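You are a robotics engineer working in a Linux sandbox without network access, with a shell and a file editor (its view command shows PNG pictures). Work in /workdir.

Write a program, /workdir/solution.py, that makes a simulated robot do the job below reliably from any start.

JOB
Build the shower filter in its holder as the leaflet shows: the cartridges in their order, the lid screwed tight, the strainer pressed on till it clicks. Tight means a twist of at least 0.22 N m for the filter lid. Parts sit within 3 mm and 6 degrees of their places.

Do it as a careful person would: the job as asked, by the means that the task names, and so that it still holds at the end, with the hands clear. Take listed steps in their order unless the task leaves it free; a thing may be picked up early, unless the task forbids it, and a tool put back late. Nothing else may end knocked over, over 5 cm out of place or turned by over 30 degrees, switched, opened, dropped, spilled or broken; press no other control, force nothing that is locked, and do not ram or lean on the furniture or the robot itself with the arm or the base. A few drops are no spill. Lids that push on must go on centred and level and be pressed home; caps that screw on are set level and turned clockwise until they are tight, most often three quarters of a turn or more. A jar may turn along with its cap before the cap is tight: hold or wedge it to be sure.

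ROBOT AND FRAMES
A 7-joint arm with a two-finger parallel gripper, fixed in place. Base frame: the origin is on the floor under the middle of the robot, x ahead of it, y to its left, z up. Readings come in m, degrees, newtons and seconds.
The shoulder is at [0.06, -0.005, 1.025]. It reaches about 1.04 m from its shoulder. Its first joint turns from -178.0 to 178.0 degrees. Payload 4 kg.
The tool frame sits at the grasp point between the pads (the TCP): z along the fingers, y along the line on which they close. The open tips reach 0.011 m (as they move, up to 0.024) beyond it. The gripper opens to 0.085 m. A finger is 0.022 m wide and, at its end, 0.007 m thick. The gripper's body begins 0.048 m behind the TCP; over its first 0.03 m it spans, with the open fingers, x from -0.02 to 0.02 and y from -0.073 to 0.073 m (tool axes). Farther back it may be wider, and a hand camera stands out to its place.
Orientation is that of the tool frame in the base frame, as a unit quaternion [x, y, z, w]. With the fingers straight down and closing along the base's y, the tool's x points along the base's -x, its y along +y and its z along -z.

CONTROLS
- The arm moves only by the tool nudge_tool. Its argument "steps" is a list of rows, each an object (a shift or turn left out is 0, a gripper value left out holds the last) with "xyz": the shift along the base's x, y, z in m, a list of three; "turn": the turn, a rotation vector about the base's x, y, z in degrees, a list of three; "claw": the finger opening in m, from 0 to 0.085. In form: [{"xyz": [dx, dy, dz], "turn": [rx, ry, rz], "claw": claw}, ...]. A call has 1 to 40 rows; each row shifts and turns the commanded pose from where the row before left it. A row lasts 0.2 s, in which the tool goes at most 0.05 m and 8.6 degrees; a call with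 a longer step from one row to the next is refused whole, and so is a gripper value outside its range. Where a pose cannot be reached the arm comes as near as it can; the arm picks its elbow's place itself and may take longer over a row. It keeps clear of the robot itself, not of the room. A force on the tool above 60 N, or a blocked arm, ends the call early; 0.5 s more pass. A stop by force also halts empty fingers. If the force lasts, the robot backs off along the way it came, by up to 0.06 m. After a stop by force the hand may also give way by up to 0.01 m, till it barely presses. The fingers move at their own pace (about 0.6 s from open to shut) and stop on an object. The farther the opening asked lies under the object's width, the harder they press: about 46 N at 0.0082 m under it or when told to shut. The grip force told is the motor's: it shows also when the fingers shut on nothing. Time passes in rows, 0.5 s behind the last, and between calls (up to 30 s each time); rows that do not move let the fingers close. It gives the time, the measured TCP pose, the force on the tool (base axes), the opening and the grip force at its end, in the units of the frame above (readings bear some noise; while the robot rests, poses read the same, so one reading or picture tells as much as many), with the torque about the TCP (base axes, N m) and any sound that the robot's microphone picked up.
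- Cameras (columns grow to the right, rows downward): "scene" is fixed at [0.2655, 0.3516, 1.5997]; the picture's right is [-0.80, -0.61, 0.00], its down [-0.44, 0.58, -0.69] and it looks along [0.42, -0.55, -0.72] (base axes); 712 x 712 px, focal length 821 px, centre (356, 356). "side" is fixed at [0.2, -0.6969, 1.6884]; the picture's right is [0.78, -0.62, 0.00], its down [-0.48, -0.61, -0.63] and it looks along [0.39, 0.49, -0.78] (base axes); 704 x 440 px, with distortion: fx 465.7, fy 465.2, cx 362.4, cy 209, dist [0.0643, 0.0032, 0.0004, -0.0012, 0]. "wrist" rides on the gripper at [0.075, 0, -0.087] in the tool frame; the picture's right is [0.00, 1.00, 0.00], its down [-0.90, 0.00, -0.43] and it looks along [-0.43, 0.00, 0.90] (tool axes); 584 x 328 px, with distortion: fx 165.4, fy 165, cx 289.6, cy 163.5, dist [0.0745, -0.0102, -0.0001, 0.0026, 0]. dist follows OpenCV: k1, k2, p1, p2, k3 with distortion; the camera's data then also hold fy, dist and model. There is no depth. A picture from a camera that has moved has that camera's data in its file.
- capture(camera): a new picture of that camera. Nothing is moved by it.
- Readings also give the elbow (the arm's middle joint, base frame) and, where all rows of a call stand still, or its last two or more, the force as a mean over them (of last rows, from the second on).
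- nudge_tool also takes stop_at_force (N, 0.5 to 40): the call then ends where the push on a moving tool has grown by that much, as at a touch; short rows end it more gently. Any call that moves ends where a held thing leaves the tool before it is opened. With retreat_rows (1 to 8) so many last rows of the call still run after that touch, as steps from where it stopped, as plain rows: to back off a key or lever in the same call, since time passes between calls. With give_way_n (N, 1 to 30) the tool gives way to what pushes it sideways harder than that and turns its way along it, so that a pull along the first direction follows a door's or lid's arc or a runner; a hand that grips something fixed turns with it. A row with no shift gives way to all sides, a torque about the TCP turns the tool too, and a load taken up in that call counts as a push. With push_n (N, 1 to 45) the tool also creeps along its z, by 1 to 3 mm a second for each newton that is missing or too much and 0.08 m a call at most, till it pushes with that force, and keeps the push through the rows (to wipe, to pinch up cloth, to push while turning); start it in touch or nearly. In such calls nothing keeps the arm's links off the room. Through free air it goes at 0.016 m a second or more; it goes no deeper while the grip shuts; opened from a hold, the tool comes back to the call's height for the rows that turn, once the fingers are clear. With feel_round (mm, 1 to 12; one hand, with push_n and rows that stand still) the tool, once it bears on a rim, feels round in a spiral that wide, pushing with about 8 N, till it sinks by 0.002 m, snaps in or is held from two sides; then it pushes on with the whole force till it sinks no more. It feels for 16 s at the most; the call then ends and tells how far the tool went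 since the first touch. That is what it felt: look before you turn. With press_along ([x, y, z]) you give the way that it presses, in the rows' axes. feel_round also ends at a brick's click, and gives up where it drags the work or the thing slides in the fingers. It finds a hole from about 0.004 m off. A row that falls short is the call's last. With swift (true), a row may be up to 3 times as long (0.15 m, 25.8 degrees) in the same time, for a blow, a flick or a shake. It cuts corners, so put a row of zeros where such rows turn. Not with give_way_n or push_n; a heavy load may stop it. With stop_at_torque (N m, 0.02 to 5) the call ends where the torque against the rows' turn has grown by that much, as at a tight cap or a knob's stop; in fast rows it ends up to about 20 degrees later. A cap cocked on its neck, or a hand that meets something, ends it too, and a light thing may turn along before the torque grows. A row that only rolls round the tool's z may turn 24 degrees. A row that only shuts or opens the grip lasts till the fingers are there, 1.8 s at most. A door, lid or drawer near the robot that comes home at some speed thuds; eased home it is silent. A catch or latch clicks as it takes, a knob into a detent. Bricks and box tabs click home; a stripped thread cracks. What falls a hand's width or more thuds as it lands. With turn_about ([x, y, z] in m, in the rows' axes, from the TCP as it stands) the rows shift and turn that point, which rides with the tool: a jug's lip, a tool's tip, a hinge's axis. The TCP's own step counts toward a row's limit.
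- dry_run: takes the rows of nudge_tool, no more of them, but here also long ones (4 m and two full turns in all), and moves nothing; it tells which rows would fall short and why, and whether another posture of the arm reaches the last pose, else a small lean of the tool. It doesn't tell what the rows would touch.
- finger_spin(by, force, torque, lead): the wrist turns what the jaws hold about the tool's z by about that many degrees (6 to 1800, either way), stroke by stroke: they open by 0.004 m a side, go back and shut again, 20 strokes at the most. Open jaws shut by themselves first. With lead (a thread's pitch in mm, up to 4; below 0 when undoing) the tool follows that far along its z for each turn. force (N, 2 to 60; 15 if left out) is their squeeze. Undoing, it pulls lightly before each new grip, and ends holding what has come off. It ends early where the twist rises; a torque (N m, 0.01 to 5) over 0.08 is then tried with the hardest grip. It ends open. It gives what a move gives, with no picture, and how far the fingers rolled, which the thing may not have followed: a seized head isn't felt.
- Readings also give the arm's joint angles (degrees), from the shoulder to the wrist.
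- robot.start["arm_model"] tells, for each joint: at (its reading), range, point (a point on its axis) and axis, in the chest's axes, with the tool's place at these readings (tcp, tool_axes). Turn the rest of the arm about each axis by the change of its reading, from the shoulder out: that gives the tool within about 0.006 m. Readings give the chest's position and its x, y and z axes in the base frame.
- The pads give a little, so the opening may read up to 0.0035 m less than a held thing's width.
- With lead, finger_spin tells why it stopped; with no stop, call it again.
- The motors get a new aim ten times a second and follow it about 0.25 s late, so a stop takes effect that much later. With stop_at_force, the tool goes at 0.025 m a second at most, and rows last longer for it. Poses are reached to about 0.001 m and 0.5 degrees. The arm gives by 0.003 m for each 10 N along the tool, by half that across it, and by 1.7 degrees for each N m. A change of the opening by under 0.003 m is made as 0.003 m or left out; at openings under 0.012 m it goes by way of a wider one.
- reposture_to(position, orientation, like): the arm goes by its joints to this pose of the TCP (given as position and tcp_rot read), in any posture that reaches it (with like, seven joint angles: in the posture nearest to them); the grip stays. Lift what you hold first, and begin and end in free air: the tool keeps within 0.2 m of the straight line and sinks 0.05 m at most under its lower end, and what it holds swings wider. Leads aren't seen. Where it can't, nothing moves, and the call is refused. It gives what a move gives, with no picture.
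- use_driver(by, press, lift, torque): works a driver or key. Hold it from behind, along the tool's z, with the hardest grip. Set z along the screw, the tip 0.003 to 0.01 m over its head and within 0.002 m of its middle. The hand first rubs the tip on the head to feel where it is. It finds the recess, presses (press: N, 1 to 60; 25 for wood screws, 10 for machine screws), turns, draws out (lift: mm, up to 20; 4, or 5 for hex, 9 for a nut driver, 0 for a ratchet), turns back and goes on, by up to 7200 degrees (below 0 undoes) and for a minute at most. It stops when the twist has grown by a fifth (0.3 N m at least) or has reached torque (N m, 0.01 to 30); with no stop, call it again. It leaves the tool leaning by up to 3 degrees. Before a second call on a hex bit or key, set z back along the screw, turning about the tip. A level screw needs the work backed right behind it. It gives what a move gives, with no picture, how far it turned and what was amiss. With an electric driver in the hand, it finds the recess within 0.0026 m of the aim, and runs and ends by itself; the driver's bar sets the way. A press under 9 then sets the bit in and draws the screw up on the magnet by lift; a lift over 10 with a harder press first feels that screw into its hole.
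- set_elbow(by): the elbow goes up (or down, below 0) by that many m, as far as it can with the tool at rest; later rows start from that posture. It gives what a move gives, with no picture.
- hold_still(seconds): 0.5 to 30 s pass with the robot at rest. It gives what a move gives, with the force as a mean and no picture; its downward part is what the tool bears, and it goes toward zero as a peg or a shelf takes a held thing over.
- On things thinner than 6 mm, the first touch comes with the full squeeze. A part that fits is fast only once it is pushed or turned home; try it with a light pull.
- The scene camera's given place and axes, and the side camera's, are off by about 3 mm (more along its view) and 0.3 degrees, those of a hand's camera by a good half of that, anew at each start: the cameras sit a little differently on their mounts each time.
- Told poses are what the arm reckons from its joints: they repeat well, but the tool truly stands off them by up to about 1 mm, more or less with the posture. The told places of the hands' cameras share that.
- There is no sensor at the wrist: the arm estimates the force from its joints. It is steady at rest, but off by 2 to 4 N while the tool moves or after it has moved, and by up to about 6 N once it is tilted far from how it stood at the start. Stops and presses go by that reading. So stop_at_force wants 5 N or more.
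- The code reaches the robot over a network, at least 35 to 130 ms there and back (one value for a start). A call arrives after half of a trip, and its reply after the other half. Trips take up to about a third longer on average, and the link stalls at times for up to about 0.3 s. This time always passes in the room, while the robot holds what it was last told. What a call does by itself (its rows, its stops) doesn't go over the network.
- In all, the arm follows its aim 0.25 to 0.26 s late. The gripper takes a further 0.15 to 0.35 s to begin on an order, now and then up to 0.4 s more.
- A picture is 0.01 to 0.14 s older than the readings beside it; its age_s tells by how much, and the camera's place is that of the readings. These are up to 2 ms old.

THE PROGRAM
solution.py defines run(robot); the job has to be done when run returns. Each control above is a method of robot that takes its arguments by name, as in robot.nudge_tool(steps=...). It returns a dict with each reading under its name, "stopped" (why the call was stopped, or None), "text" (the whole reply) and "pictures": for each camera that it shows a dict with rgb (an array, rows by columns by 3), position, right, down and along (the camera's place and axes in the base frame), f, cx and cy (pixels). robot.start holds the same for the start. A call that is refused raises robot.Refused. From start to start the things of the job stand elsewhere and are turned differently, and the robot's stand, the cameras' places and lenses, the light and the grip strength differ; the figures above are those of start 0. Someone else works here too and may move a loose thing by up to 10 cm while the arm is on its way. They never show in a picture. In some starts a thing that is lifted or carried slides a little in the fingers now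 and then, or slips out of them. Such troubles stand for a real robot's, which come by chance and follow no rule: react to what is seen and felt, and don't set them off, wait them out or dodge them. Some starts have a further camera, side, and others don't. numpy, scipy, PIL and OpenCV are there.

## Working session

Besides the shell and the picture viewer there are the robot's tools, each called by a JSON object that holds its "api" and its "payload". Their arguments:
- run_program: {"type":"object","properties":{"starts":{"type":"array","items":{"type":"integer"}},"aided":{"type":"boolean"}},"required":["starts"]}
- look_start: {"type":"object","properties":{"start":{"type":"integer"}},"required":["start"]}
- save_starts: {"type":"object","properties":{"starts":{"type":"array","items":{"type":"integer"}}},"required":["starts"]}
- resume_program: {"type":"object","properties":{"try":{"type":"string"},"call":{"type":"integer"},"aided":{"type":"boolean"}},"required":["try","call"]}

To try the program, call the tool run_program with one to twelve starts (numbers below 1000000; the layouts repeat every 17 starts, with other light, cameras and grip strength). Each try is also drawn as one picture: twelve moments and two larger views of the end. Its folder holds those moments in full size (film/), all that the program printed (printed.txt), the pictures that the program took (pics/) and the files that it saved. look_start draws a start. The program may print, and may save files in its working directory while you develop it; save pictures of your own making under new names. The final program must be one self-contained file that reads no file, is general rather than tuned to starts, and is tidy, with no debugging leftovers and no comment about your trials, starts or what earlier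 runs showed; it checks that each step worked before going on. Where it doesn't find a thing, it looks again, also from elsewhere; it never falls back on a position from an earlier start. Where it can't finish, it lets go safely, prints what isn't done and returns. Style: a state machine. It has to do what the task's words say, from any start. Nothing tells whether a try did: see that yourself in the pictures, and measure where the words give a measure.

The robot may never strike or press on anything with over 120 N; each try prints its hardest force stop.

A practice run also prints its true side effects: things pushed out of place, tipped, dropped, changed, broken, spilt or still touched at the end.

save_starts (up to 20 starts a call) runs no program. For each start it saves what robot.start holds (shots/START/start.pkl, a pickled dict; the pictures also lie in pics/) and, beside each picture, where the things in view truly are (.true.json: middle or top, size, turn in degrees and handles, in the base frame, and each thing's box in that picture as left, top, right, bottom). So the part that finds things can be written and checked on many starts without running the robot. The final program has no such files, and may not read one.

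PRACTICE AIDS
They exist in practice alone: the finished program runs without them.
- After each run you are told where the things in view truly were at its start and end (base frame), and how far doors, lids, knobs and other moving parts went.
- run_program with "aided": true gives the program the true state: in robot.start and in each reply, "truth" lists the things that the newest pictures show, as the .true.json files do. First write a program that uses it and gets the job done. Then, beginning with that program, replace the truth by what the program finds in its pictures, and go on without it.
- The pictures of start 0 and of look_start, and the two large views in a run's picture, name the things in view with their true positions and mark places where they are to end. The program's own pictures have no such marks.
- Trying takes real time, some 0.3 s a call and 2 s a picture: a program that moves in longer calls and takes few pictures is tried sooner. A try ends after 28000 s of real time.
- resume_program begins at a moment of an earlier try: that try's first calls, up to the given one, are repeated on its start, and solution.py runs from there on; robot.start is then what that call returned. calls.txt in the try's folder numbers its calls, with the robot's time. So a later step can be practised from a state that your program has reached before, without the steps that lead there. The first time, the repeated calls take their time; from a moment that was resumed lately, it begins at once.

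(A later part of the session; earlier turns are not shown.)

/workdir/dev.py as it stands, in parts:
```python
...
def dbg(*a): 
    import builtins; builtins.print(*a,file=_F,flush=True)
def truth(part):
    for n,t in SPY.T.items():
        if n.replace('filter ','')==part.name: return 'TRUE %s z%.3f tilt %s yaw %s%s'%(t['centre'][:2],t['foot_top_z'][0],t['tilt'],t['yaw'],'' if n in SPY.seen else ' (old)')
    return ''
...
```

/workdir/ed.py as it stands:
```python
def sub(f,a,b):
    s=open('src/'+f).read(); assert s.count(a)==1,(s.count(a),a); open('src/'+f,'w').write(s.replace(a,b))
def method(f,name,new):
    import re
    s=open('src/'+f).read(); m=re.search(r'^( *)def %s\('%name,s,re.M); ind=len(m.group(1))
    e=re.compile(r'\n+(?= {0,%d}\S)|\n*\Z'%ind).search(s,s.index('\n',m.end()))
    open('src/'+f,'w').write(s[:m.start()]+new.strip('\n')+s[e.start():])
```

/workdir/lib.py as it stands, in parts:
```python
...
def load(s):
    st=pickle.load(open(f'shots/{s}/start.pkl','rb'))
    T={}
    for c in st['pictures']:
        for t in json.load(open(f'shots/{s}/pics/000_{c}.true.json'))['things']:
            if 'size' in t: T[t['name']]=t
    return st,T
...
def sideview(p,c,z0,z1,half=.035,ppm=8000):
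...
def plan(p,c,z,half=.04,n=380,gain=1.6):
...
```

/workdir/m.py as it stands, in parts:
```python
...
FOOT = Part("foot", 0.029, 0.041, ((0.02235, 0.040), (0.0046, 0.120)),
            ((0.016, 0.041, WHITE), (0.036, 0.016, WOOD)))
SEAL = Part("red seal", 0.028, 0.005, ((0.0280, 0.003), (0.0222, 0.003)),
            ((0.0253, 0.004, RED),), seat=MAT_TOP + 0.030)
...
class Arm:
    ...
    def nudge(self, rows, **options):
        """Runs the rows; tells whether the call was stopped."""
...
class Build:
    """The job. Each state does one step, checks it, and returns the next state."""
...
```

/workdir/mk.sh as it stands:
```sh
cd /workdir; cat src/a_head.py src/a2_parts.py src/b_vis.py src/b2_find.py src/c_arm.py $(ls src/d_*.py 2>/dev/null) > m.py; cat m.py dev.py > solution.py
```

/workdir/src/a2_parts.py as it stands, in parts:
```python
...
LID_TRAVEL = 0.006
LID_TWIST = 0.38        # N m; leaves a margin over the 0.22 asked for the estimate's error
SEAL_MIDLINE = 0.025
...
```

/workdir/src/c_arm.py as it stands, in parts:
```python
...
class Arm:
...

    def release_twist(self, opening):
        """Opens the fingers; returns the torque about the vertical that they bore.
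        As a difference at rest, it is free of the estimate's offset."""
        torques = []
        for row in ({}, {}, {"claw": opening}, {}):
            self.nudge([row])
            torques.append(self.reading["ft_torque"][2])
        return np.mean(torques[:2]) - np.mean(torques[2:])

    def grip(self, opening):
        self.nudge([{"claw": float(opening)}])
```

```bash
cd /workdir && cat > e1.py <<'EOF'
from ed import *
method('c_arm.py','release_twist','''
    def release_twist(self, opening):
        """Opens the fingers; returns the torque about the vertical that they bore.
        As a difference at rest, it is free of the estimate's offset."""
        loaded = self.reading["ft_torque"][2]
        self.grip(opening)
        return loaded - self.reading["ft_torque"][2]
''')
sub('a2_parts.py','LID_TWIST = 0.38 ','LID_TWIST = 0.40 ')
sub('d_job.py','''> 8:''','''> (3 if state == self.survey else 8):''')
EOF
python3 e1.py && sh mk.sh; cat > s.sh <<'EOF'
# s.sh prefix : one-line-ish summaries
for d in runs/$1_*; do echo "== $d: $(cat $d/printed.txt | cut -c1-70)"; grep -E "left the tool" $d/out.txt | grep -v press | sed -e 's/F \[.*M \[[^]]*\]//' -e 's/J \[[^]]*\]//' -e 's/: the held.*measured one//' | cut -c1-140; grep STATE $d/out.txt | sed -e "s/STATE ('\([a-z_]*\)', \([0-9]\))/\1\2/" | sort | uniq -c | awk '$1>1{printf "%s x%s, ",$2,$1}'; grep '   stroke' $d/out.txt | tail -4 | awk '{printf "%s:%s ",$2,$3}'; grep -E '   pressed' $d/out.txt | awk '{printf "P%s ",$2}'; echo; done
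EOF
```

```text
(no output)
```

{"api": "run_program", "payload": {"starts": [0,3,4,5,6,7,8,9], "aided": true}}

```text
start 0: the program ran to its end; ended at 570 s after 383 calls; force stops 0; side effects: sf lid is still touched; picture: runs/025_start0/film.png
truly, at the start (base frame, m): red seal middle [0.725, -0.13, 0.819], turned -97.0 degrees; white filter cartridge middle [0.581, -0.333, 0.818], turned 26.0 degrees; black filter cartridge middle [0.673, 0.123, 0.818], turned -164.0 degrees; orange filter cartridge middle [0.642, -0.636, 0.818], turned 112.0 degrees; clear sleeve middle [0.748, 0.105, 0.844], turned -113.0 degrees; filter lid middle [0.593, -0.223, 0.825], turned 74.0 degrees; blue strainer middle [0.669, -0.346, 0.816], turned 79.0 degrees; filter foot middle [0.668, -0.275, 0.868], turned -96.0 degrees; filter work board middle [0.653, -0.273, 0.812], turned -96.0 degrees
truly, at the end (base frame, m): red seal middle [0.669, -0.275, 0.841], turned -122.0 degrees; white filter cartridge middle [0.668, -0.275, 0.86], turned 23.0 degrees; black filter cartridge middle [0.668, -0.275, 0.88], turned -128.0 degrees; orange filter cartridge middle [0.668, -0.275, 0.9], turned 168.0 degrees; clear sleeve middle [0.668, -0.274, 0.88], turned -88.0 degrees; filter lid middle [0.668, -0.275, 0.929], turned 95.0 degrees; blue strainer middle [0.669, -0.346, 0.816], turned 79.0 degrees; filter foot middle [0.668, -0.275, 0.869], turned -99.0 degrees; filter work board middle [0.653, -0.273, 0.812], turned -96.0 degrees; filter leaflet middle [0.87, -0.298, 0.933], turned -96.0 degrees; dabber dish middle [0.796, -0.576, 0.89], slid to -0.0 (shut 0.0, open 0.004); nail care drawer middle [0.749, -0.384, 0.659], slid to 0.0 (shut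 0.0, open 0.425); polish remover dabber middle [0.796, -0.576, 0.841], turned -96.0 degrees; gel pot lid middle [0.784, -0.685, 0.827], turned -96.0 degrees; gel polish pot middle [0.784, -0.685, 0.811], turned -96.0 degrees; nail gel brush middle [0.848, -0.652, 0.805], turned -1.0 degrees
truly, parts that move: dabber dish slides from 0 (shut) to 4 (open) mm: -0 at the start, -0 to -0 on the way, -0 at the end; nail care drawer slides from 0 (shut) to 425 (open) mm: 0 at the start, 0 to 0 on the way, 0 at the end; roller set lid turns from 0 (shut) to 92 (open) degrees: -0 at the start, -0 to -0 on the way, -0 at the end; sanitizer start button slides from 0 (shut) to 2 (open) mm: -0 at the start, -0 to -0 on the way, -0 at the end; makeup drawer slides from 0 (shut) to 425 (open) mm: 0 at the start, 0 to 0 on the way, 0 at the end; wax warmer lid turns from 0 (shut) to 100 (open) degrees: -0 at the start, -0 to -0 on the way, -0 at the end
Stopped: the step 'seek' keeps failing. Not done: blue strainer

start 3: the program ran to its end; ended at 563 s after 366 calls; force stops 0; side effects: none; picture: runs/025_start3/film.png
truly, at the start (base frame, m): red seal middle [0.697, -0.069, 0.819], turned -94.0 degrees; white filter cartridge middle [0.587, -0.107, 0.818], turned 43.0 degrees; black filter cartridge middle [0.742, 0.192, 0.818], turned -17.0 degrees; orange filter cartridge middle [0.579, -0.404, 0.818], turned -149.0 degrees; clear sleeve middle [0.552, 0.001, 0.844], turned 56.0 degrees; filter lid middle [0.575, -0.477, 0.825], turned 5.0 degrees; blue strainer middle [0.554, -0.305, 0.816], turned -22.0 degrees
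truly, at the end (base frame, m): red seal middle [0.647, -0.216, 0.841], turned -16.0 degrees; white filter cartridge middle [0.647, -0.216, 0.859], turned 30.0 degrees; black filter cartridge middle [0.647, -0.216, 0.879], turned 12.0 degrees; orange filter cartridge middle [0.647, -0.216, 0.899], turned -56.0 degrees; clear sleeve middle [0.647, -0.216, 0.88], turned 108.0 degrees; filter lid middle [0.647, -0.216, 0.929], turned -19.0 degrees; blue strainer middle [0.647, -0.216, 0.941], turned -13.0 degrees; filter foot middle [0.647, -0.216, 0.868], turned -97.0 degrees; filter work board middle [0.632, -0.215, 0.812], turned -94.0 degrees; filter leaflet middle [0.85, -0.23, 0.933], turned -94.0 degrees; dabber dish middle [0.787, -0.512, 0.89], slid to -0.0 (shut 0.0, open 0.004)
truly, parts that move: dabber dish slides from 0 (shut) to 4 (open) mm: -0 at the start, -0 to -0 on the way, -0 at the end; nail care drawer slides from 0 (shut) to 425 (open) mm: 0 at the start, 0 to 0 on the way, 0 at the end; wax warmer dial turns from 0 (shut) to 140 (open) degrees: 0 at the start, 0 to 0 on the way, 0 at the end; roller set lid turns from 0 (shut) to 92 (open) degrees: -0 at the start, -0 to -0 on the way, -0 at the end; makeup drawer slides from 0 (shut) to 425 (open) mm: 0 at the start, 0 to 0 on the way, 0 at the end; sanitizer start button slides from 0 (shut) to 2 (open) mm: -0 at the start, -0 to -0 on the way, -0 at the end
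The shower filter is built.

start 4: the program ran to its end; ended at 522 s after 282 calls; force stops 0; side effects: sf sleeve is still touched; picture: runs/025_start4/film.png
truly, at the start (base frame, m): red seal middle [0.574, -0.068, 0.819], turned -94.0 degrees; white filter cartridge middle [0.562, -0.557, 0.818], turned 15.0 degrees; black filter cartridge middle [0.481, 0.14, 0.818], turned 133.0 degrees; orange filter cartridge middle [0.475, -0.416, 0.818], turned -11.0 degrees; clear sleeve middle [0.452, -0.102, 0.844], turned -134.0 degrees; filter lid middle [0.398, -0.518, 0.825], turned 96.0 degrees; blue strainer middle [0.494, -0.541, 0.816], turned -111.0 degrees; filter foot middle [0.525, -0.215, 0.868], turned -94.0 degrees; filter work board middle [0.51, -0.214, 0.812], turned -94.0 degrees
truly, at the end (base frame, m): red seal middle [0.526, -0.279, 0.841], turned -42.0 degrees; white filter cartridge middle [0.526, -0.216, 0.835], turned 34.0 degrees; black filter cartridge middle [0.527, -0.237, 0.854], turned -173.0 degrees; orange filter cartridge middle [0.611, -0.21, 0.818], turned -91.0 degrees; clear sleeve middle [0.521, -0.216, 0.901], turned -163.0 degrees; filter lid middle [0.398, -0.518, 0.825], turned 96.0 degrees; blue strainer middle [0.494, -0.541, 0.816], turned -111.0 degrees; filter foot middle [0.526, -0.279, 0.868], turned -104.0 degrees; filter work board middle [0.51, -0.214, 0.812], turned -94.0 degrees; filter leaflet middle [0.728, -0.228, 0.933], turned -94.0 degrees; nail care drawer middle [0.611, -0.321, 0.659], slid to 0.0 (shut 0.0, open 0.425); spare toothbrush head middle [0.693, 0.045, 0.838], turned -94.0 degrees; dabber dish middle [0.667, -0.51, 0.89], slid to -0.0 (shut 0.0, open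 0.004); polish remover dabber middle [0.667, -0.51, 0.841], turned -94.0 degrees; wax warmer dial middle [0.811, -0.379, 0.841], turned to 0.0 degrees (shut 0.0, open 140.0); spare toothbrush head middle [0.695, 0.074, 0.838], turned -94.0 degrees
truly, parts that move: dabber dish slides from 0 (shut) to 4 (open) mm: -0 at the start, -0 to -0 on the way, -0 at the end; nail care drawer slides from 0 (shut) to 425 (open) mm: 0 at the start, 0 to 0 on the way, 0 at the end; wax warmer dial turns from 0 (shut) to 140 (open) degrees: 0 at the start, 0 to 0 on the way, 0 at the end; roller set lid turns from 0 (shut) to 92 (open) degrees: -0 at the start, -0 to -0 on the way, -0 at the end; makeup drawer slides from 0 (shut) to 425 (open) mm: 0 at the start, 0 to 0 on the way, 0 at the end; sanitizer start button slides from 0 (shut) to 2 (open) mm: -0 at the start, -0 to -0 on the way, -0 at the end
Stopped: the step 'carry' keeps failing. Not done: clear sleeve, lid, blue strainer

start 5: the program ran to its end; ended at 599 s after 386 calls; force stops 0; side effects: none; picture: runs/025_start5/film.png
truly, at the start (base frame, m): red seal middle [0.615, 0.044, 0.819], turned -88.0 degrees; white filter cartridge middle [0.504, -0.242, 0.818], turned -59.0 degrees; black filter cartridge middle [0.462, -0.015, 0.818], turned -169.0 degrees; orange filter cartridge middle [0.57, -0.519, 0.818], turned -17.0 degrees; clear sleeve middle [0.495, 0.083, 0.844], turned -25.0 degrees; filter lid middle [0.51, -0.342, 0.825], turned -73.0 degrees; blue strainer middle [0.505, -0.148, 0.816], turned -172.0 degrees; filter foot middle [0.58, -0.107, 0.868], turned -88.0 degrees; filter work board middle [0.565, -0.108, 0.812], turned -88.0 degrees
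truly, at the end (base frame, m): red seal middle [0.579, -0.107, 0.841], turned -9.0 degrees; white filter cartridge middle [0.58, -0.107, 0.859], turned 33.0 degrees; black filter cartridge middle [0.58, -0.107, 0.879], turned 151.0 degrees; orange filter cartridge middle [0.58, -0.107, 0.899], turned 13.0 degrees; clear sleeve middle [0.58, -0.107, 0.88], turned 50.0 degrees; filter lid middle [0.58, -0.107, 0.929], turned -101.0 degrees; blue strainer middle [0.58, -0.107, 0.941], turned -172.0 degrees; filter foot middle [0.58, -0.107, 0.868], turned -91.0 degrees; filter work board middle [0.565, -0.108, 0.812], turned -88.0 degrees; filter leaflet middle [0.783, -0.1, 0.933], turned -88.0 degrees; dabber dish middle [0.75, -0.387, 0.89], slid to -0.0 (shut 0.0, open 0.004)
truly, parts that move: dabber dish slides from 0 (shut) to 4 (open) mm: -0 at the start, -0 to -0 on the way, -0 at the end; nail care drawer slides from 0 (shut) to 425 (open) mm: 0 at the start, 0 to 0 on the way, 0 at the end; roller set lid turns from 0 (shut) to 92 (open) degrees: -0 at the start, -0 to -0 on the way, -0 at the end; makeup drawer slides from 0 (shut) to 425 (open) mm: 0 at the start, 0 to 0 on the way, 0 at the end; sanitizer start button slides from 0 (shut) to 2 (open) mm: -0 at the start, -0 to -0 on the way, -0 at the end; hair styling drawer slides from 0 (shut) to 425 (open) mm: 0 at the start, 0 to 0 on the way, 0 at the end; wax warmer lid turns from 0 (shut) to 100 (open) degrees: -0 at the start, -0 to -0 on the way, -0 at the end
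The shower filter is built.

start 6: the program ran to its end; ended at 245 s after 167 calls; force stops 0; side effects: none; picture: runs/025_start6/film.png
truly, at the start (base frame, m): red seal middle [0.611, 0.037, 0.819], turned -93.0 degrees; white filter cartridge middle [0.466, -0.49, 0.818], turned 110.0 degrees; black filter cartridge middle [0.612, 0.302, 0.818], turned -9.0 degrees; orange filter cartridge middle [0.49, -0.287, 0.818], turned 153.0 degrees; clear sleeve middle [0.661, 0.187, 0.844], turned 119.0 degrees; filter lid middle [0.5, -0.219, 0.825], turned -88.0 degrees; blue strainer middle [0.638, -0.422, 0.816], turned 28.0 degrees
truly, at the end (base frame, m): red seal middle [0.563, -0.11, 0.841], turned -33.0 degrees; white filter cartridge middle [0.466, -0.49, 0.818], turned 110.0 degrees; black filter cartridge middle [0.612, 0.302, 0.818], turned -9.0 degrees; orange filter cartridge middle [0.49, -0.287, 0.818], turned 153.0 degrees; clear sleeve middle [0.661, 0.187, 0.844], turned 119.0 degrees; filter lid middle [0.5, -0.219, 0.825], turned -88.0 degrees; blue strainer middle [0.638, -0.422, 0.816], turned 28.0 degrees; tweezers middle [0.744, 0.256, 0.803], turned -13.0 degrees; pacifier middle [0.751, 0.365, 0.823], turned -93.0 degrees; spare toothbrush head middle [0.73, 0.181, 0.838], turned -93.0 degrees; spare toothbrush head middle [0.728, 0.151, 0.838], turned -93.0 degrees; makeup drawer middle [0.679, 0.298, 0.659], slid to 0.0 (shut 0.0, open 0.425); eyelash curler middle [0.808, 0.236, 0.803], turned 5.0 degrees; dental retainer middle [0.77, 0.456, 0.805], turned -73.0 degrees; teething ring middle [0.82, 0.351, 0.806], turned -93.0 degrees; mouth guard middle [0.84, 0.459, 0.806], turned -103.0 degrees
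truly, parts that move: dabber dish slides from 0 (shut) to 4 (open) mm: -0 at the start, -0 to -0 on the way, -0 at the end; nail care drawer slides from 0 (shut) to 425 (open) mm: 0 at the start, 0 to 0 on the way, 0 at the end; roller set switch turns from -11 (shut) to 11 (open) degrees: -11 at the start, -11 to -11 on the way, -11 at the end; wax warmer dial turns from 0 (shut) to 140 (open) degrees: 0 at the start, 0 to 0 on the way, 0 at the end; roller set lid turns from 0 (shut) to 92 (open) degrees: -0 at the start, -0 to -0 on the way, -0 at the end; makeup drawer slides from 0 (shut) to 425 (open) mm: 0 at the start, 0 to 0 on the way, 0 at the end; sanitizer start button slides from 0 (shut) to 2 (open) mm: -0 at the start, -0 to -0 on the way, -0 at the end
Stopped: the step 'seek' keeps failing. Not done: white cartridge, black cartridge, orange cartridge, clear sleeve, lid, blue strainer

start 7: the program ran to its end; ended at 392 s after 219 calls; force stops 0; side effects: sf white is still touched; picture: runs/025_start7/film.png
truly, at the start (base frame, m): red seal middle [0.679, 0.096, 0.819], turned -89.0 degrees; white filter cartridge middle [0.579, -0.304, 0.818], turned 47.0 degrees; black filter cartridge middle [0.558, 0.291, 0.818], turned -29.0 degrees; orange filter cartridge middle [0.551, -0.216, 0.818], turned 163.0 degrees; clear sleeve middle [0.557, 0.024, 0.844], turned -164.0 degrees; filter lid middle [0.608, -0.388, 0.825], turned -16.0 degrees; blue strainer middle [0.735, -0.351, 0.816], turned 69.0 degrees; filter foot middle [0.643, -0.055, 0.868], turned -89.0 degrees; filter work board middle [0.628, -0.056, 0.812], turned -89.0 degrees
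truly, at the end (base frame, m): red seal middle [0.629, -0.029, 0.86], turned -8.0 degrees; white filter cartridge middle [0.643, -0.057, 0.954], turned 152.0 degrees; black filter cartridge middle [0.558, 0.291, 0.818], turned -29.0 degrees; orange filter cartridge middle [0.551, -0.216, 0.818], turned 163.0 degrees; clear sleeve middle [0.557, 0.024, 0.844], turned -164.0 degrees; filter lid middle [0.608, -0.388, 0.825], turned -16.0 degrees; blue strainer middle [0.735, -0.351, 0.816], turned 69.0 degrees; filter foot middle [0.637, -0.038, 0.884], turned -86.0 degrees; filter work board middle [0.628, -0.056, 0.812], turned -89.0 degrees; filter leaflet middle [0.846, -0.05, 0.933], turned -89.0 degrees; dabber dish middle [0.811, -0.336, 0.89], slid to -0.0 (shut 0.0, open 0.004); nail care drawer middle [0.738, -0.152, 0.659], slid to 0.0 (shut 0.0, open 0.425); spare toothbrush head middle [0.787, 0.218, 0.838], turned -89.0 degrees; polish remover dabber middle [0.811, -0.336, 0.841], turned -89.0 degrees; wax warmer dial middle [0.943, -0.193, 0.841], turned to 0.0 degrees (shut 0.0, open 140.0); spare toothbrush head middle [0.786, 0.248, 0.838], turned -89.0 degrees
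truly, parts that move: dabber dish slides from 0 (shut) to 4 (open) mm: -0 at the start, -0 to -0 on the way, -0 at the end; nail care drawer slides from 0 (shut) to 425 (open) mm: 0 at the start, 0 to 0 on the way, 0 at the end; wax warmer dial turns from 0 (shut) to 140 (open) degrees: 0 at the start, 0 to 0 on the way, 0 at the end; roller set lid turns from 0 (shut) to 92 (open) degrees: -0 at the start, -0 to -0 on the way, -0 at the end; makeup drawer slides from 0 (shut) to 425 (open) mm: 0 at the start, 0 to 0 on the way, 0 at the end; sanitizer start button slides from 0 (shut) to 2 (open) mm: -0 at the start, -0 to -0 on the way, -0 at the end
Stopped: the step 'carry' keeps failing. Not done: white cartridge, black cartridge, orange cartridge, clear sleeve, lid, blue strainer

start 8: the program ran to its end; ended at 629 s after 412 calls; force stops 0; side effects: none; picture: runs/025_start8/film.png
truly, at the start (base frame, m): red seal middle [0.727, -0.073, 0.819], turned -92.0 degrees; white filter cartridge middle [0.638, -0.638, 0.818], turned -137.0 degrees; black filter cartridge middle [0.668, 0.129, 0.818], turned 116.0 degrees; orange filter cartridge middle [0.609, -0.24, 0.818], turned -122.0 degrees; clear sleeve middle [0.641, -0.128, 0.844], turned 6.0 degrees; filter lid middle [0.699, -0.476, 0.825], turned 177.0 degrees; blue strainer middle [0.575, -0.406, 0.816], turned 61.0 degrees; filter foot middle [0.683, -0.222, 0.868], turned -92.0 degrees; filter work board middle [0.668, -0.221, 0.812], turned -92.0 degrees
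truly, at the end (base frame, m): red seal middle [0.684, -0.222, 0.841], turned -23.0 degrees; white filter cartridge middle [0.684, -0.222, 0.859], turned -54.0 degrees; black filter cartridge middle [0.684, -0.222, 0.879], turned 176.0 degrees; orange filter cartridge middle [0.684, -0.222, 0.899], turned -115.0 degrees; clear sleeve middle [0.684, -0.222, 0.88], turned 83.0 degrees; filter lid middle [0.683, -0.222, 0.929], turned 155.0 degrees; blue strainer middle [0.683, -0.222, 0.941], turned 93.0 degrees; filter foot middle [0.683, -0.222, 0.868], turned -92.0 degrees; filter work board middle [0.668, -0.221, 0.812], turned -92.0 degrees; filter leaflet middle [0.887, -0.227, 0.933], turned -92.0 degrees; dabber dish middle [0.836, -0.511, 0.89], slid to -0.0 (shut 0.0, open 0.004)
truly, parts that move: dabber dish slides from 0 (shut) to 4 (open) mm: -0 at the start, -0 to -0 on the way, -0 at the end; nail care drawer slides from 0 (shut) to 425 (open) mm: 0 at the start, 0 to 0 on the way, 0 at the end; wax warmer dial turns from 0 (shut) to 140 (open) degrees: 0 at the start, 0 to 0 on the way, 0 at the end; sanitizer start button slides from 0 (shut) to 2 (open) mm: -0 at the start, -0 to -0 on the way, -0 at the end; roller set lid turns from 0 (shut) to 92 (open) degrees: -0 at the start, -0 to -0 on the way, -0 at the end; makeup drawer slides from 0 (shut) to 425 (open) mm: 0 at the start, 0 to 0 on the way, 0 at the end
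The shower filter is built.

start 9: the program ran to its end; ended at 568 s after 359 calls; force stops 0; side effects: none; picture: runs/025_start9/film.png
truly, at the start (base frame, m): red seal middle [0.653, 0.106, 0.819], turned -86.0 degrees; white filter cartridge middle [0.594, -0.309, 0.818], turned 128.0 degrees; black filter cartridge middle [0.518, -0.049, 0.818], turned 58.0 degrees; orange filter cartridge middle [0.539, -0.188, 0.818], turned -142.0 degrees; clear sleeve middle [0.519, 0.097, 0.844], turned 125.0 degrees; filter lid middle [0.614, -0.183, 0.825], turned 79.0 degrees; blue strainer middle [0.712, -0.343, 0.816], turned -76.0 degrees; filter foot middle [0.626, -0.047, 0.868], turned -85.0 degrees; filter work board middle [0.611, -0.048, 0.812], turned -85.0 degrees; filter leaflet middle [0.829, -0.031, 0.933], turned -85.0 degrees
truly, at the end (base frame, m): red seal middle [0.626, -0.047, 0.841], turned -101.0 degrees; white filter cartridge middle [0.626, -0.047, 0.859], turned 137.0 degrees; black filter cartridge middle [0.626, -0.047, 0.879], turned 45.0 degrees; orange filter cartridge middle [0.626, -0.046, 0.899], turned -130.0 degrees; clear sleeve middle [0.626, -0.046, 0.88], turned -170.0 degrees; filter lid middle [0.626, -0.047, 0.929], turned 45.0 degrees; blue strainer middle [0.626, -0.047, 0.941], turned -46.0 degrees; filter foot middle [0.626, -0.047, 0.868], turned -88.0 degrees; filter work board middle [0.611, -0.048, 0.812], turned -85.0 degrees; filter leaflet middle [0.829, -0.031, 0.933], turned -85.0 degrees; dabber dish middle [0.809, -0.318, 0.89], slid to -0.0 (shut 0.0, open 0.004)
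truly, parts that move: dabber dish slides from 0 (shut) to 4 (open) mm: -0 at the start, -0 to -0 on the way, -0 at the end; nail care drawer slides from 0 (shut) to 425 (open) mm: 0 at the start, 0 to 0 on the way, 0 at the end; wax warmer dial turns from 0 (shut) to 140 (open) degrees: 0 at the start, 0 to 0 on the way, 0 at the end; roller set lid turns from 0 (shut) to 92 (open) degrees: -0 at the start, -0 to -0 on the way, -0 at the end; makeup drawer slides from 0 (shut) to 425 (open) mm: 0 at the start, 0 to 0 on the way, 0 at the end; sanitizer start button slides from 0 (shut) to 2 (open) mm: -0 at the start, -0 to -0 on the way, -0 at the end
The shower filter is built.
```

```bash
cd /workdir && sh s.sh 025
```

```text
== runs/025_start0: Stopped: the step 'seek' keeps failing. Not done: blue strainer
  104 seek/travel/rise/move t 133.6 [0.6635, -0.2745, 0.932]  w 0.0456 0.1  stopped in row 2
pick1 x8, seek1 x8, seek6 x2, 1452:0.21 1464:0.25 1476:0.39 1487:0.54 P22 P36 
== runs/025_start3: The shower filter is built.
1452:0.2 1464:0.5 1476:0.31 1488:0.44 P22 P20 P32 
== runs/025_start4: Stopped: the step 'carry' keeps failing. Not done: clear sleeve, lid, 
  108 seek/travel/rise/move t 149.7 [0.5212, -0.2152, 0.9409]  w 0.0483 10.5  stopped in row 3
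carry3 x8, fit3 x8, P22 
== runs/025_start5: The shower filter is built.
  107 seek/travel/rise/move t 134.3 [0.5765, -0.1078, 0.9415]  w 0.0459 0.0  stopped in row 3
  232 carry/travel/rise/move t 346.1 [0.5063, -0.3414, 0.9597]  w 0.0452 0.1  stopped in row 4
carry2 x2, pick2 x2, seek2 x2, 1463:0.33 1475:0.23 1487:0.33 1499:0.54 P22 P20 P32 
== runs/025_start6: Stopped: the step 'seek' keeps failing. Not done: white cartridge, bla
pick6 x8, seek6 x8, P22 
== runs/025_start7: Stopped: the step 'carry' keeps failing. Not done: white cartridge, bl
carry6 x8, fit6 x8, seek6 x2, P22 
== runs/025_start8: The shower filter is built.
  238 carry/travel/rise/move t 333.2 [0.6946, -0.4754, 1.0127]  w 0.0448 0.1  stopped in row 5 heard=thud
carry2 x2, pick2 x2, seek2 x2, seek6 x2, 1476:0.36 1488:0.16 1499:0.41 1511:0.59 P22 P20 
== runs/025_start9: The shower filter is built.
1451:0.27 1463:0.29 1474:0.36 1486:0.41 P22 P20 P32 
```

```bash
cd /workdir && c() { sed -e 's/ M \[[^]]*\]//' | grep -v dry_run | cut -c1-190; }; grep -A22 "STATE ('pick', 1)" runs/025_start0/out.txt | head -14 | c;  tail -5 runs/025_start0/out.txt | c;  grep -A22 "STATE ('pick', 6)" runs/025_start6/out.txt | head -12 | c; grep -A24 "STATE ('seat_seal'" runs/025_start7/out.txt | tail -19 | c
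```

```text
STATE ('pick', 1)
   plan 0 3.9
  333 pick/travel/move t 494.4 [0.6629, -0.3462, 1.0134] F [-1.0, 1.0, 2.1] w 0.0437 0.0 J [-61, 44, -46, 70, 16, 45, 25] 
  334 pick/lower/move t 499.7 [0.6632, -0.3469, 0.9106] F [1.3, 0.3, 0.9] w 0.0437 0.1 J [-61, 50, -41, 79, 18, 30, 25] stopped in row 24: the force on the tool changed by as much as was ask
STATE ('seek', 1)
  335 seek/travel/rise/move t 500.9 [0.6632, -0.3451, 1.0134] F [-0.8, 0.5, 2.9] w 0.0437 0.0 J [-60, 43, -44, 70, 15, 44, 25] 
  337 seek/travel/move t 502.6 [0.6347, -0.3272, 1.0126] F [0.4, 0.1, 3.8] w 0.0852 0.0 J [-42, 29, -19, 86, 19, 31, -15] 
  338 seek/look PIC 40 wrist
   note blue strainer 0.65 [ 0.67  -0.347]
STATE ('pick', 1)
   plan 0 3.9
STATE ('pick', 1)
   plan 0 3.9
  382 pick/travel/move t 564.9 [0.6633, -0.3452, 1.0128] F [2.2, -0.5, 1.7] w 0.0439 0.0 J [-59, 42, -40, 70, 9, 43, 29] 
  383 pick/lower/move t 570.1 [0.6622, -0.3458, 0.9106] F [-0.2, -1.8, 4.2] w 0.0439 0.1 J [-59, 48, -38, 79, 13, 29, 29] stopped in row 23: the force on the tool changed by as much as was a
STATE ('pick', 6)
   plan -10 13.9
  109 pick/travel/move t 138.8 [0.6053, 0.3036, 1.0122] F [2.5, 1.5, 1.8] w 0.0581 0.0 J [42, 29, 1, 83, 35, 49, -71] 
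  110 pick/lower/move t 145.2 [0.6058, 0.3042, 0.8666] F [2.7, 0.1, 1.9] w 0.0581 0.1 J [48, 41, 10, 93, 43, 30, -87] 
  111 pick/look PIC 15 wrist
STATE ('seek', 6)
  112 seek/travel/rise/move t 147.4 [0.6058, 0.3045, 1.0126] F [1.8, 1.5, 1.4] w 0.0581 0.1 J [43, 30, 2, 83, 34, 49, -70] 
  114 seek/travel/move t 149.4 [0.5767, 0.2827, 1.0134] F [1.3, 1.5, 0.4] w 0.0847 0.0 J [9, 21, -26, 99, 24, 27, -20] 
  115 seek/look PIC 16 wrist
   note white cartridge 0.61 [0.612 0.302]
   laid [ 0.6424 -0.0548] [ 0.6436 -0.055 ] TRUE [0.641, -0.055] z0.845 tilt 2 yaw -21.0
   plan 40 16.6
  99 seat_seal/touch_filter/move t 117.3 [0.6407, -0.0571, 0.9869] F [-0.6, -1.4, 0.3] w 0.0751 0.1 J [-58, 47, -68, 89, 26, 44, 33] 
  100 seat_seal/touch_filter/grip t 118.7 [0.6414, -0.0578, 0.9869] F [0.0, -2.1, 1.2] w 0.0459 0.0 J [-58, 47, -69, 88, 26, 44, 33] 
  101 seat_seal/touch_filter/lower/move t 123.4 [0.6411, -0.0572, 0.8833] F [-0.9, -0.2, -0.5] w 0.0459 0.0 J [-55, 54, -61, 96, 32, 30, 31] 
  102 seat_seal/touch_filter/settle t 124.4 [0.6407, -0.0574, 0.8841] F [-1.8, 0.3, -1.8] w 0.0459 0.0 J [-55, 54, -61, 96, 32, 30, 31] 
  103 seat_seal/touch_filter/settle t 125.3 [0.6409, -0.0575, 0.8833] F [-1.4, 0.4, -0.2] w 0.0459 0.0 J [-55, 54, -61, 96, 32, 30, 31] 
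  104 seat_seal/touch_filter/lower/move t 127.0 [0.6412, -0.0581, 0.8757] F [-0.4, -1.9, -0.7] w 0.0462 0.7 J [-55, 54, -60, 97, 33, 29, 31] stopped in row 6: the force on the tool changed b
  105 seat_seal/press t 129.6 [0.6409, -0.0573, 0.8623] F [-7.5, -0.2, 22.3] w 0.0445 6.0 J [-54, 55, -58, 97, 34, 27, 32] 
  106 seat_seal/press t 131.5 [0.6408, -0.0572, 0.8625] F [-0.2, 0.9, 3.0] w 0.0439 2.5 J [-54, 55, -58, 97, 33, 27, 32] 
   pressed 22 -0.0052
STATE ('next_part', 7)
STATE ('seek', 6)
  107 seek/travel/rise/move t 133.6 [0.6407, -0.0583, 1.0103] F [-1.6, -1.6, -1.6] w 0.0439 2.7 J [-58, 45, -69, 86, 23, 47, 34] 
  109 seek/travel/move t 136.2 [0.5249, 0.2727, 1.0137] F [-1.1, -1.1, -0.5] w 0.0853 0.0 J [-2, 17, -41, 107, 32, 26, -29]  heard=thud
  110 seek/look PIC 14 wrist
   note white cartridge 0.29 [0.558 0.291]
   note black cartridge 0.68 [0.559 0.291]
```

```bash
cd /workdir && for d in runs/023_start[023] runs/025_*; do echo "== $d $(grep '   laid' $d/out.txt | head -1)"; grep -E "seat_seal/(press|touch_filter/lower)|pressed [23][26]" $d/out.txt | sed -e 's/ M \[[^]]*\]//' -e 's/J \[[^]]*\]//' -e 's/seat_seal.//' | sed -n '2,5p' | cut -c1-120; done
cat > x.py <<'EOF'
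def run(robot):
    B=Build(robot); arm=B.arm
    for c in robot.start['pictures'] or ('wrist','scene'): pass
    def pics():
        for c in ('wrist','scene'): robot.capture(camera=c)
        dbg('X',truth(SEAL),truth(FOOT))
    pics(); arm.nudge([{}] * 10, push_n=22, press_along=[0, 0, -1]); pics()
EOF
cat m.py x.py dev.py > solution.py
```

```text
== runs/023_start0    laid [ 0.6692 -0.2739] [ 0.6671 -0.2741] TRUE [0.668, -0.275] z0.838 tilt 9 yaw -175.0
  105 touch_filter/lower/move t 129.0 [0.6665, -0.271, 0.8692] F [1.2, 1.3, 8.5] w 0.046 0.6  
  106 press t 131.6 [0.6675, -0.271, 0.867] F [-2.0, 3.1, 21.5] w 0.0468 3.7  
  107 press t 133.3 [0.6655, -0.2707, 0.8674] F [2.5, 0.2, 4.2] w 0.046 0.3  
   pressed 22 -0.0005
== runs/023_start2    laid [ 0.5743 -0.1275] [ 0.5747 -0.1265] TRUE [0.575, -0.128] z0.837 tilt 10 yaw -32.0
  95 touch_filter/lower/move t 123.7 [0.571, -0.1272, 0.8717] F [-1.5, 1.2, 0.7] w 0.046 0.5  stopped in row 7: the forc
  96 press t 126.3 [0.5728, -0.1277, 0.8666] F [-5.5, 5.0, 21.8] w 0.0476 5.5  
  97 press t 127.8 [0.5721, -0.1279, 0.8674] F [0.1, 2.1, 1.9] w 0.046 0.1  stopped in row 5: the held thing left the to
   pressed 22 -0.0009
== runs/023_start3    laid [ 0.646  -0.2158] [ 0.6467 -0.2158] TRUE [0.645, -0.216] z0.838 tilt 9 yaw -6.0
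  98 touch_filter/lower/move t 129.6 [0.6431, -0.2172, 0.8702] F [-1.0, 0.2, -0.3] w 0.0465 0.0  stopped in row 7: the f
  99 press t 132.8 [0.6451, -0.2176, 0.8663] F [-4.0, 0.9, 22.4] w 0.0471 5.4  
  100 press t 134.3 [0.6438, -0.2174, 0.8669] F [0.4, 0.8, 0.5] w 0.0459 0.1  stopped in row 5: the held thing left the 
   pressed 22 -0.0012
== runs/025_start0    laid [ 0.6683 -0.2737] [ 0.668  -0.2739] TRUE [0.668, -0.274] z0.845 tilt 1 yaw -118.0
  99 touch_filter/lower/move t 124.1 [0.6646, -0.2749, 0.8753] F [-1.8, 0.3, 4.9] w 0.0456 0.1  stopped in row 6: the fo
  100 press t 126.6 [0.6657, -0.2754, 0.8703] F [-6.1, -0.1, 21.9] w 0.0468 4.6  
  101 press t 128.4 [0.6644, -0.2744, 0.8716] F [-2.5, -0.8, 2.8] w 0.0456 0.1  
   pressed 22 0.0028
== runs/025_start3    laid [ 0.6464 -0.2153] [ 0.647  -0.2155] TRUE [0.646, -0.215] z0.837 tilt 10 yaw -12.0
  108 touch_filter/lower/move t 139.2 [0.6438, -0.2172, 0.8748] F [-1.1, 0.1, 0.0] w 0.0465 0.0  stopped in row 7: the f
  109 press t 141.7 [0.6448, -0.217, 0.8661] F [-3.2, 1.5, 22.0] w 0.0471 4.4  
  110 press t 143.3 [0.6438, -0.2166, 0.8667] F [1.1, 0.5, 1.3] w 0.0465 0.1  stopped in row 5: the held thing left the 
   pressed 22 -0.0014
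== runs/025_start4    laid [ 0.5254 -0.2153] [ 0.5253 -0.2148] TRUE [0.525, -0.215] z0.846 tilt 1 yaw -30.0
  105 touch_filter/lower/move t 143.6 [0.5216, -0.2158, 0.8724] F [-0.9, 0.4, 1.2] w 0.0465 0.2  stopped in row 7: the f
  106 press t 146.8 [0.5232, -0.2187, 0.867] F [-1.6, -1.5, 19.3] w 0.0493 11.4  
  107 press t 148.7 [0.5222, -0.2176, 0.8673] F [0.7, -1.9, 2.8] w 0.0483 10.4  
   pressed 22 -0.0005
== runs/025_start5    laid [ 0.5801 -0.1058] [ 0.5805 -0.1059] TRUE [0.579, -0.106] z0.836 tilt 11 yaw -6.0
  104 touch_filter/lower/move t 129.1 [0.5782, -0.1088, 0.8755] F [1.7, -1.1, 1.5] w 0.0459 0.0  stopped in row 6: the f
  105 press t 131.7 [0.5783, -0.1077, 0.8666] F [-1.6, -2.1, 21.4] w 0.0472 5.0  
  106 press t 133.4 [0.5775, -0.1077, 0.8672] F [0.9, -0.5, 3.0] w 0.0465 1.2  
   pressed 22 -0.0009
== runs/025_start6    laid [ 0.5638 -0.1106] [ 0.5628 -0.1099] TRUE [0.563, -0.111] z0.837 tilt 9 yaw -32.0
  101 touch_filter/lower/move t 126.2 [0.5599, -0.1112, 0.875] F [1.2, 1.3, 0.0] w 0.0459 0.1  stopped in row 5: the for
  102 press t 128.7 [0.5604, -0.1116, 0.8667] F [-2.0, 2.6, 20.1] w 0.0474 5.0  
  103 press t 130.1 [0.56, -0.1113, 0.8673] F [0.7, 2.0, 0.8] w 0.0459 0.1  stopped in row 4: the held thing left the to
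   pressed 22 -0.0008
== runs/025_start7    laid [ 0.6424 -0.0548] [ 0.6436 -0.055 ] TRUE [0.641, -0.055] z0.845 tilt 2 yaw -21.0
  104 touch_filter/lower/move t 127.0 [0.6412, -0.0581, 0.8757] F [-0.4, -1.9, -0.7] w 0.0462 0.7  stopped in row 6: the
  105 press t 129.6 [0.6409, -0.0573, 0.8623] F [-7.5, -0.2, 22.3] w 0.0445 6.0  
  106 press t 131.5 [0.6408, -0.0572, 0.8625] F [-0.2, 0.9, 3.0] w 0.0439 2.5  
   pressed 22 -0.0052
== runs/025_start8    laid [ 0.6836 -0.2215] [ 0.6835 -0.2216] TRUE [0.683, -0.221] z0.843 tilt 2 yaw -21.0
  102 touch_filter/lower/move t 130.9 [0.6805, -0.2235, 0.8729] F [-1.1, 0.4, 0.8] w 0.0464 0.2  stopped in row 7: the f
  103 press t 133.5 [0.6814, -0.2245, 0.8667] F [-5.1, 1.5, 22.4] w 0.0468 5.6  
  104 press t 135.2 [0.6805, -0.2237, 0.8674] F [-1.6, 0.5, 4.5] w 0.0461 0.0  stopped in row 6: the held thing left the
   pressed 22 -0.0008
== runs/025_start9    laid [ 0.6259 -0.0463] [ 0.6264 -0.0464] TRUE [0.625, -0.047] z0.837 tilt 9 yaw -96.0
  103 touch_filter/lower/move t 135.3 [0.6231, -0.048, 0.8739] F [-0.3, -0.1, 2.3] w 0.0459 0.1  stopped in row 6: the f
  104 press t 138.0 [0.6246, -0.0473, 0.8667] F [-3.9, -1.1, 22.4] w 0.0468 3.2  
  105 press t 139.8 [0.6233, -0.0484, 0.8676] F [-0.7, 0.0, 2.2] w 0.0459 0.2  
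   pressed 22 -0.0008
```

{"api": "resume_program", "payload": {"try": "025_start7", "call": 104, "aided": true}}

```text
start 7: the program ran to its end; ended at 130 s after 5 calls; force stops 0; side effects: sf foot is still touched; picture: runs/026_start7/film.png
truly, at the start (base frame, m): red seal middle [0.679, 0.096, 0.819], turned -89.0 degrees; white filter cartridge middle [0.579, -0.304, 0.818], turned 47.0 degrees; black filter cartridge middle [0.558, 0.291, 0.818], turned -29.0 degrees; orange filter cartridge middle [0.551, -0.216, 0.818], turned 163.0 degrees; clear sleeve middle [0.557, 0.024, 0.844], turned -164.0 degrees; filter lid middle [0.608, -0.388, 0.825], turned -16.0 degrees; blue strainer middle [0.735, -0.351, 0.816], turned 69.0 degrees; filter foot middle [0.643, -0.055, 0.868], turned -89.0 degrees; filter work board middle [0.628, -0.056, 0.812], turned -89.0 degrees
truly, at the end (base frame, m): red seal middle [0.635, -0.046, 0.845], turned -23.0 degrees; white filter cartridge middle [0.579, -0.304, 0.818], turned 47.0 degrees; black filter cartridge middle [0.558, 0.291, 0.818], turned -29.0 degrees; orange filter cartridge middle [0.551, -0.216, 0.818], turned 163.0 degrees; clear sleeve middle [0.557, 0.024, 0.844], turned -164.0 degrees; filter lid middle [0.608, -0.388, 0.825], turned -16.0 degrees; blue strainer middle [0.735, -0.351, 0.816], turned 69.0 degrees; filter foot middle [0.643, -0.055, 0.868], turned -89.0 degrees; filter work board middle [0.628, -0.056, 0.812], turned -89.0 degrees; filter leaflet middle [0.846, -0.05, 0.933], turned -89.0 degrees; nail care drawer middle [0.738, -0.152, 0.659], slid to 0.0 (shut 0.0, open 0.425); spare toothbrush head middle [0.787, 0.218, 0.838], turned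 -89.0 degrees; polish remover dabber middle [0.811, -0.336, 0.841], turned -89.0 degrees; dabber dish middle [0.811, -0.336, 0.89], slid to -0.0 (shut 0.0, open 0.004); wax warmer dial middle [0.943, -0.193, 0.841], turned to 0.0 degrees (shut 0.0, open 140.0); spare toothbrush head middle [0.786, 0.248, 0.838], turned -89.0 degrees
truly, parts that move: dabber dish slides from 0 (shut) to 4 (open) mm: -0 at the start, -0 to -0 on the way, -0 at the end; nail care drawer slides from 0 (shut) to 425 (open) mm: 0 at the start, 0 to 0 on the way, 0 at the end; wax warmer dial turns from 0 (shut) to 140 (open) degrees: 0 at the start, 0 to 0 on the way, 0 at the end; roller set lid turns from 0 (shut) to 92 (open) degrees: -0 at the start, -0 to -0 on the way, -0 at the end; makeup drawer slides from 0 (shut) to 425 (open) mm: 0 at the start, 0 to 0 on the way, 0 at the end; sanitizer start button slides from 0 (shut) to 2 (open) mm: -0 at the start, -0 to -0 on the way, -0 at the end
```

```bash
cd /workdir && cut -c1-200 runs/026*/out.txt; cat mont.py; python3 -c "
from lib import *
L=pickle.load(open(glob.glob('runs/026*/log.pkl')[0],'rb'))
ims=[plan(L[0][1],[.643,-.055],.843,.05,400),plan(L[2][1],[.643,-.055],.843,.05,400),cv2.resize(sideview(L[3][1],[.643,-.055,0],.81,.88),(400,400))]
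cv2.imwrite('v.png',np.hstack(ims))"
```

```text
  1 pics PIC 0 wrist
  2 pics PIC 1 scene
X TRUE [0.641, -0.055] z0.845 tilt 2 yaw -21.0 TRUE [0.643, -0.055] z0.808 tilt 0 yaw -89.0
  3  t 129.7 [0.6408, -0.058, 0.8624] F [-10.2, -2.1, 24.1] M [0.02, -0.25, 0.01] w 0.0449 7.5 J [-54, 55, -58, 97, 34, 27, 31] 
  4 pics PIC 2 wrist
  5 pics PIC 3 scene
X TRUE [0.635, -0.046] z0.823 tilt 32 yaw -23.0 TRUE [0.643, -0.055] z0.808 tilt 0 yaw -89.0
import sys, cv2, numpy as np
def mont(ims, cols, size=None):
    if size: ims=[cv2.resize(i,size,interpolation=cv2.INTER_AREA if i.shape[1]>size[0] else cv2.INTER_CUBIC) for i in ims]
    h=max(i.shape[0] for i in ims); w=max(i.shape[1] for i in ims)
    rows=(len(ims)+cols-1)//cols
    out=np.zeros((rows*h,cols*w,3),np.uint8)
    for k,i in enumerate(ims):
        r,c=divmod(k,cols); out[r*h:r*h+i.shape[0],c*w:c*w+i.shape[1]]=i
    return out
```

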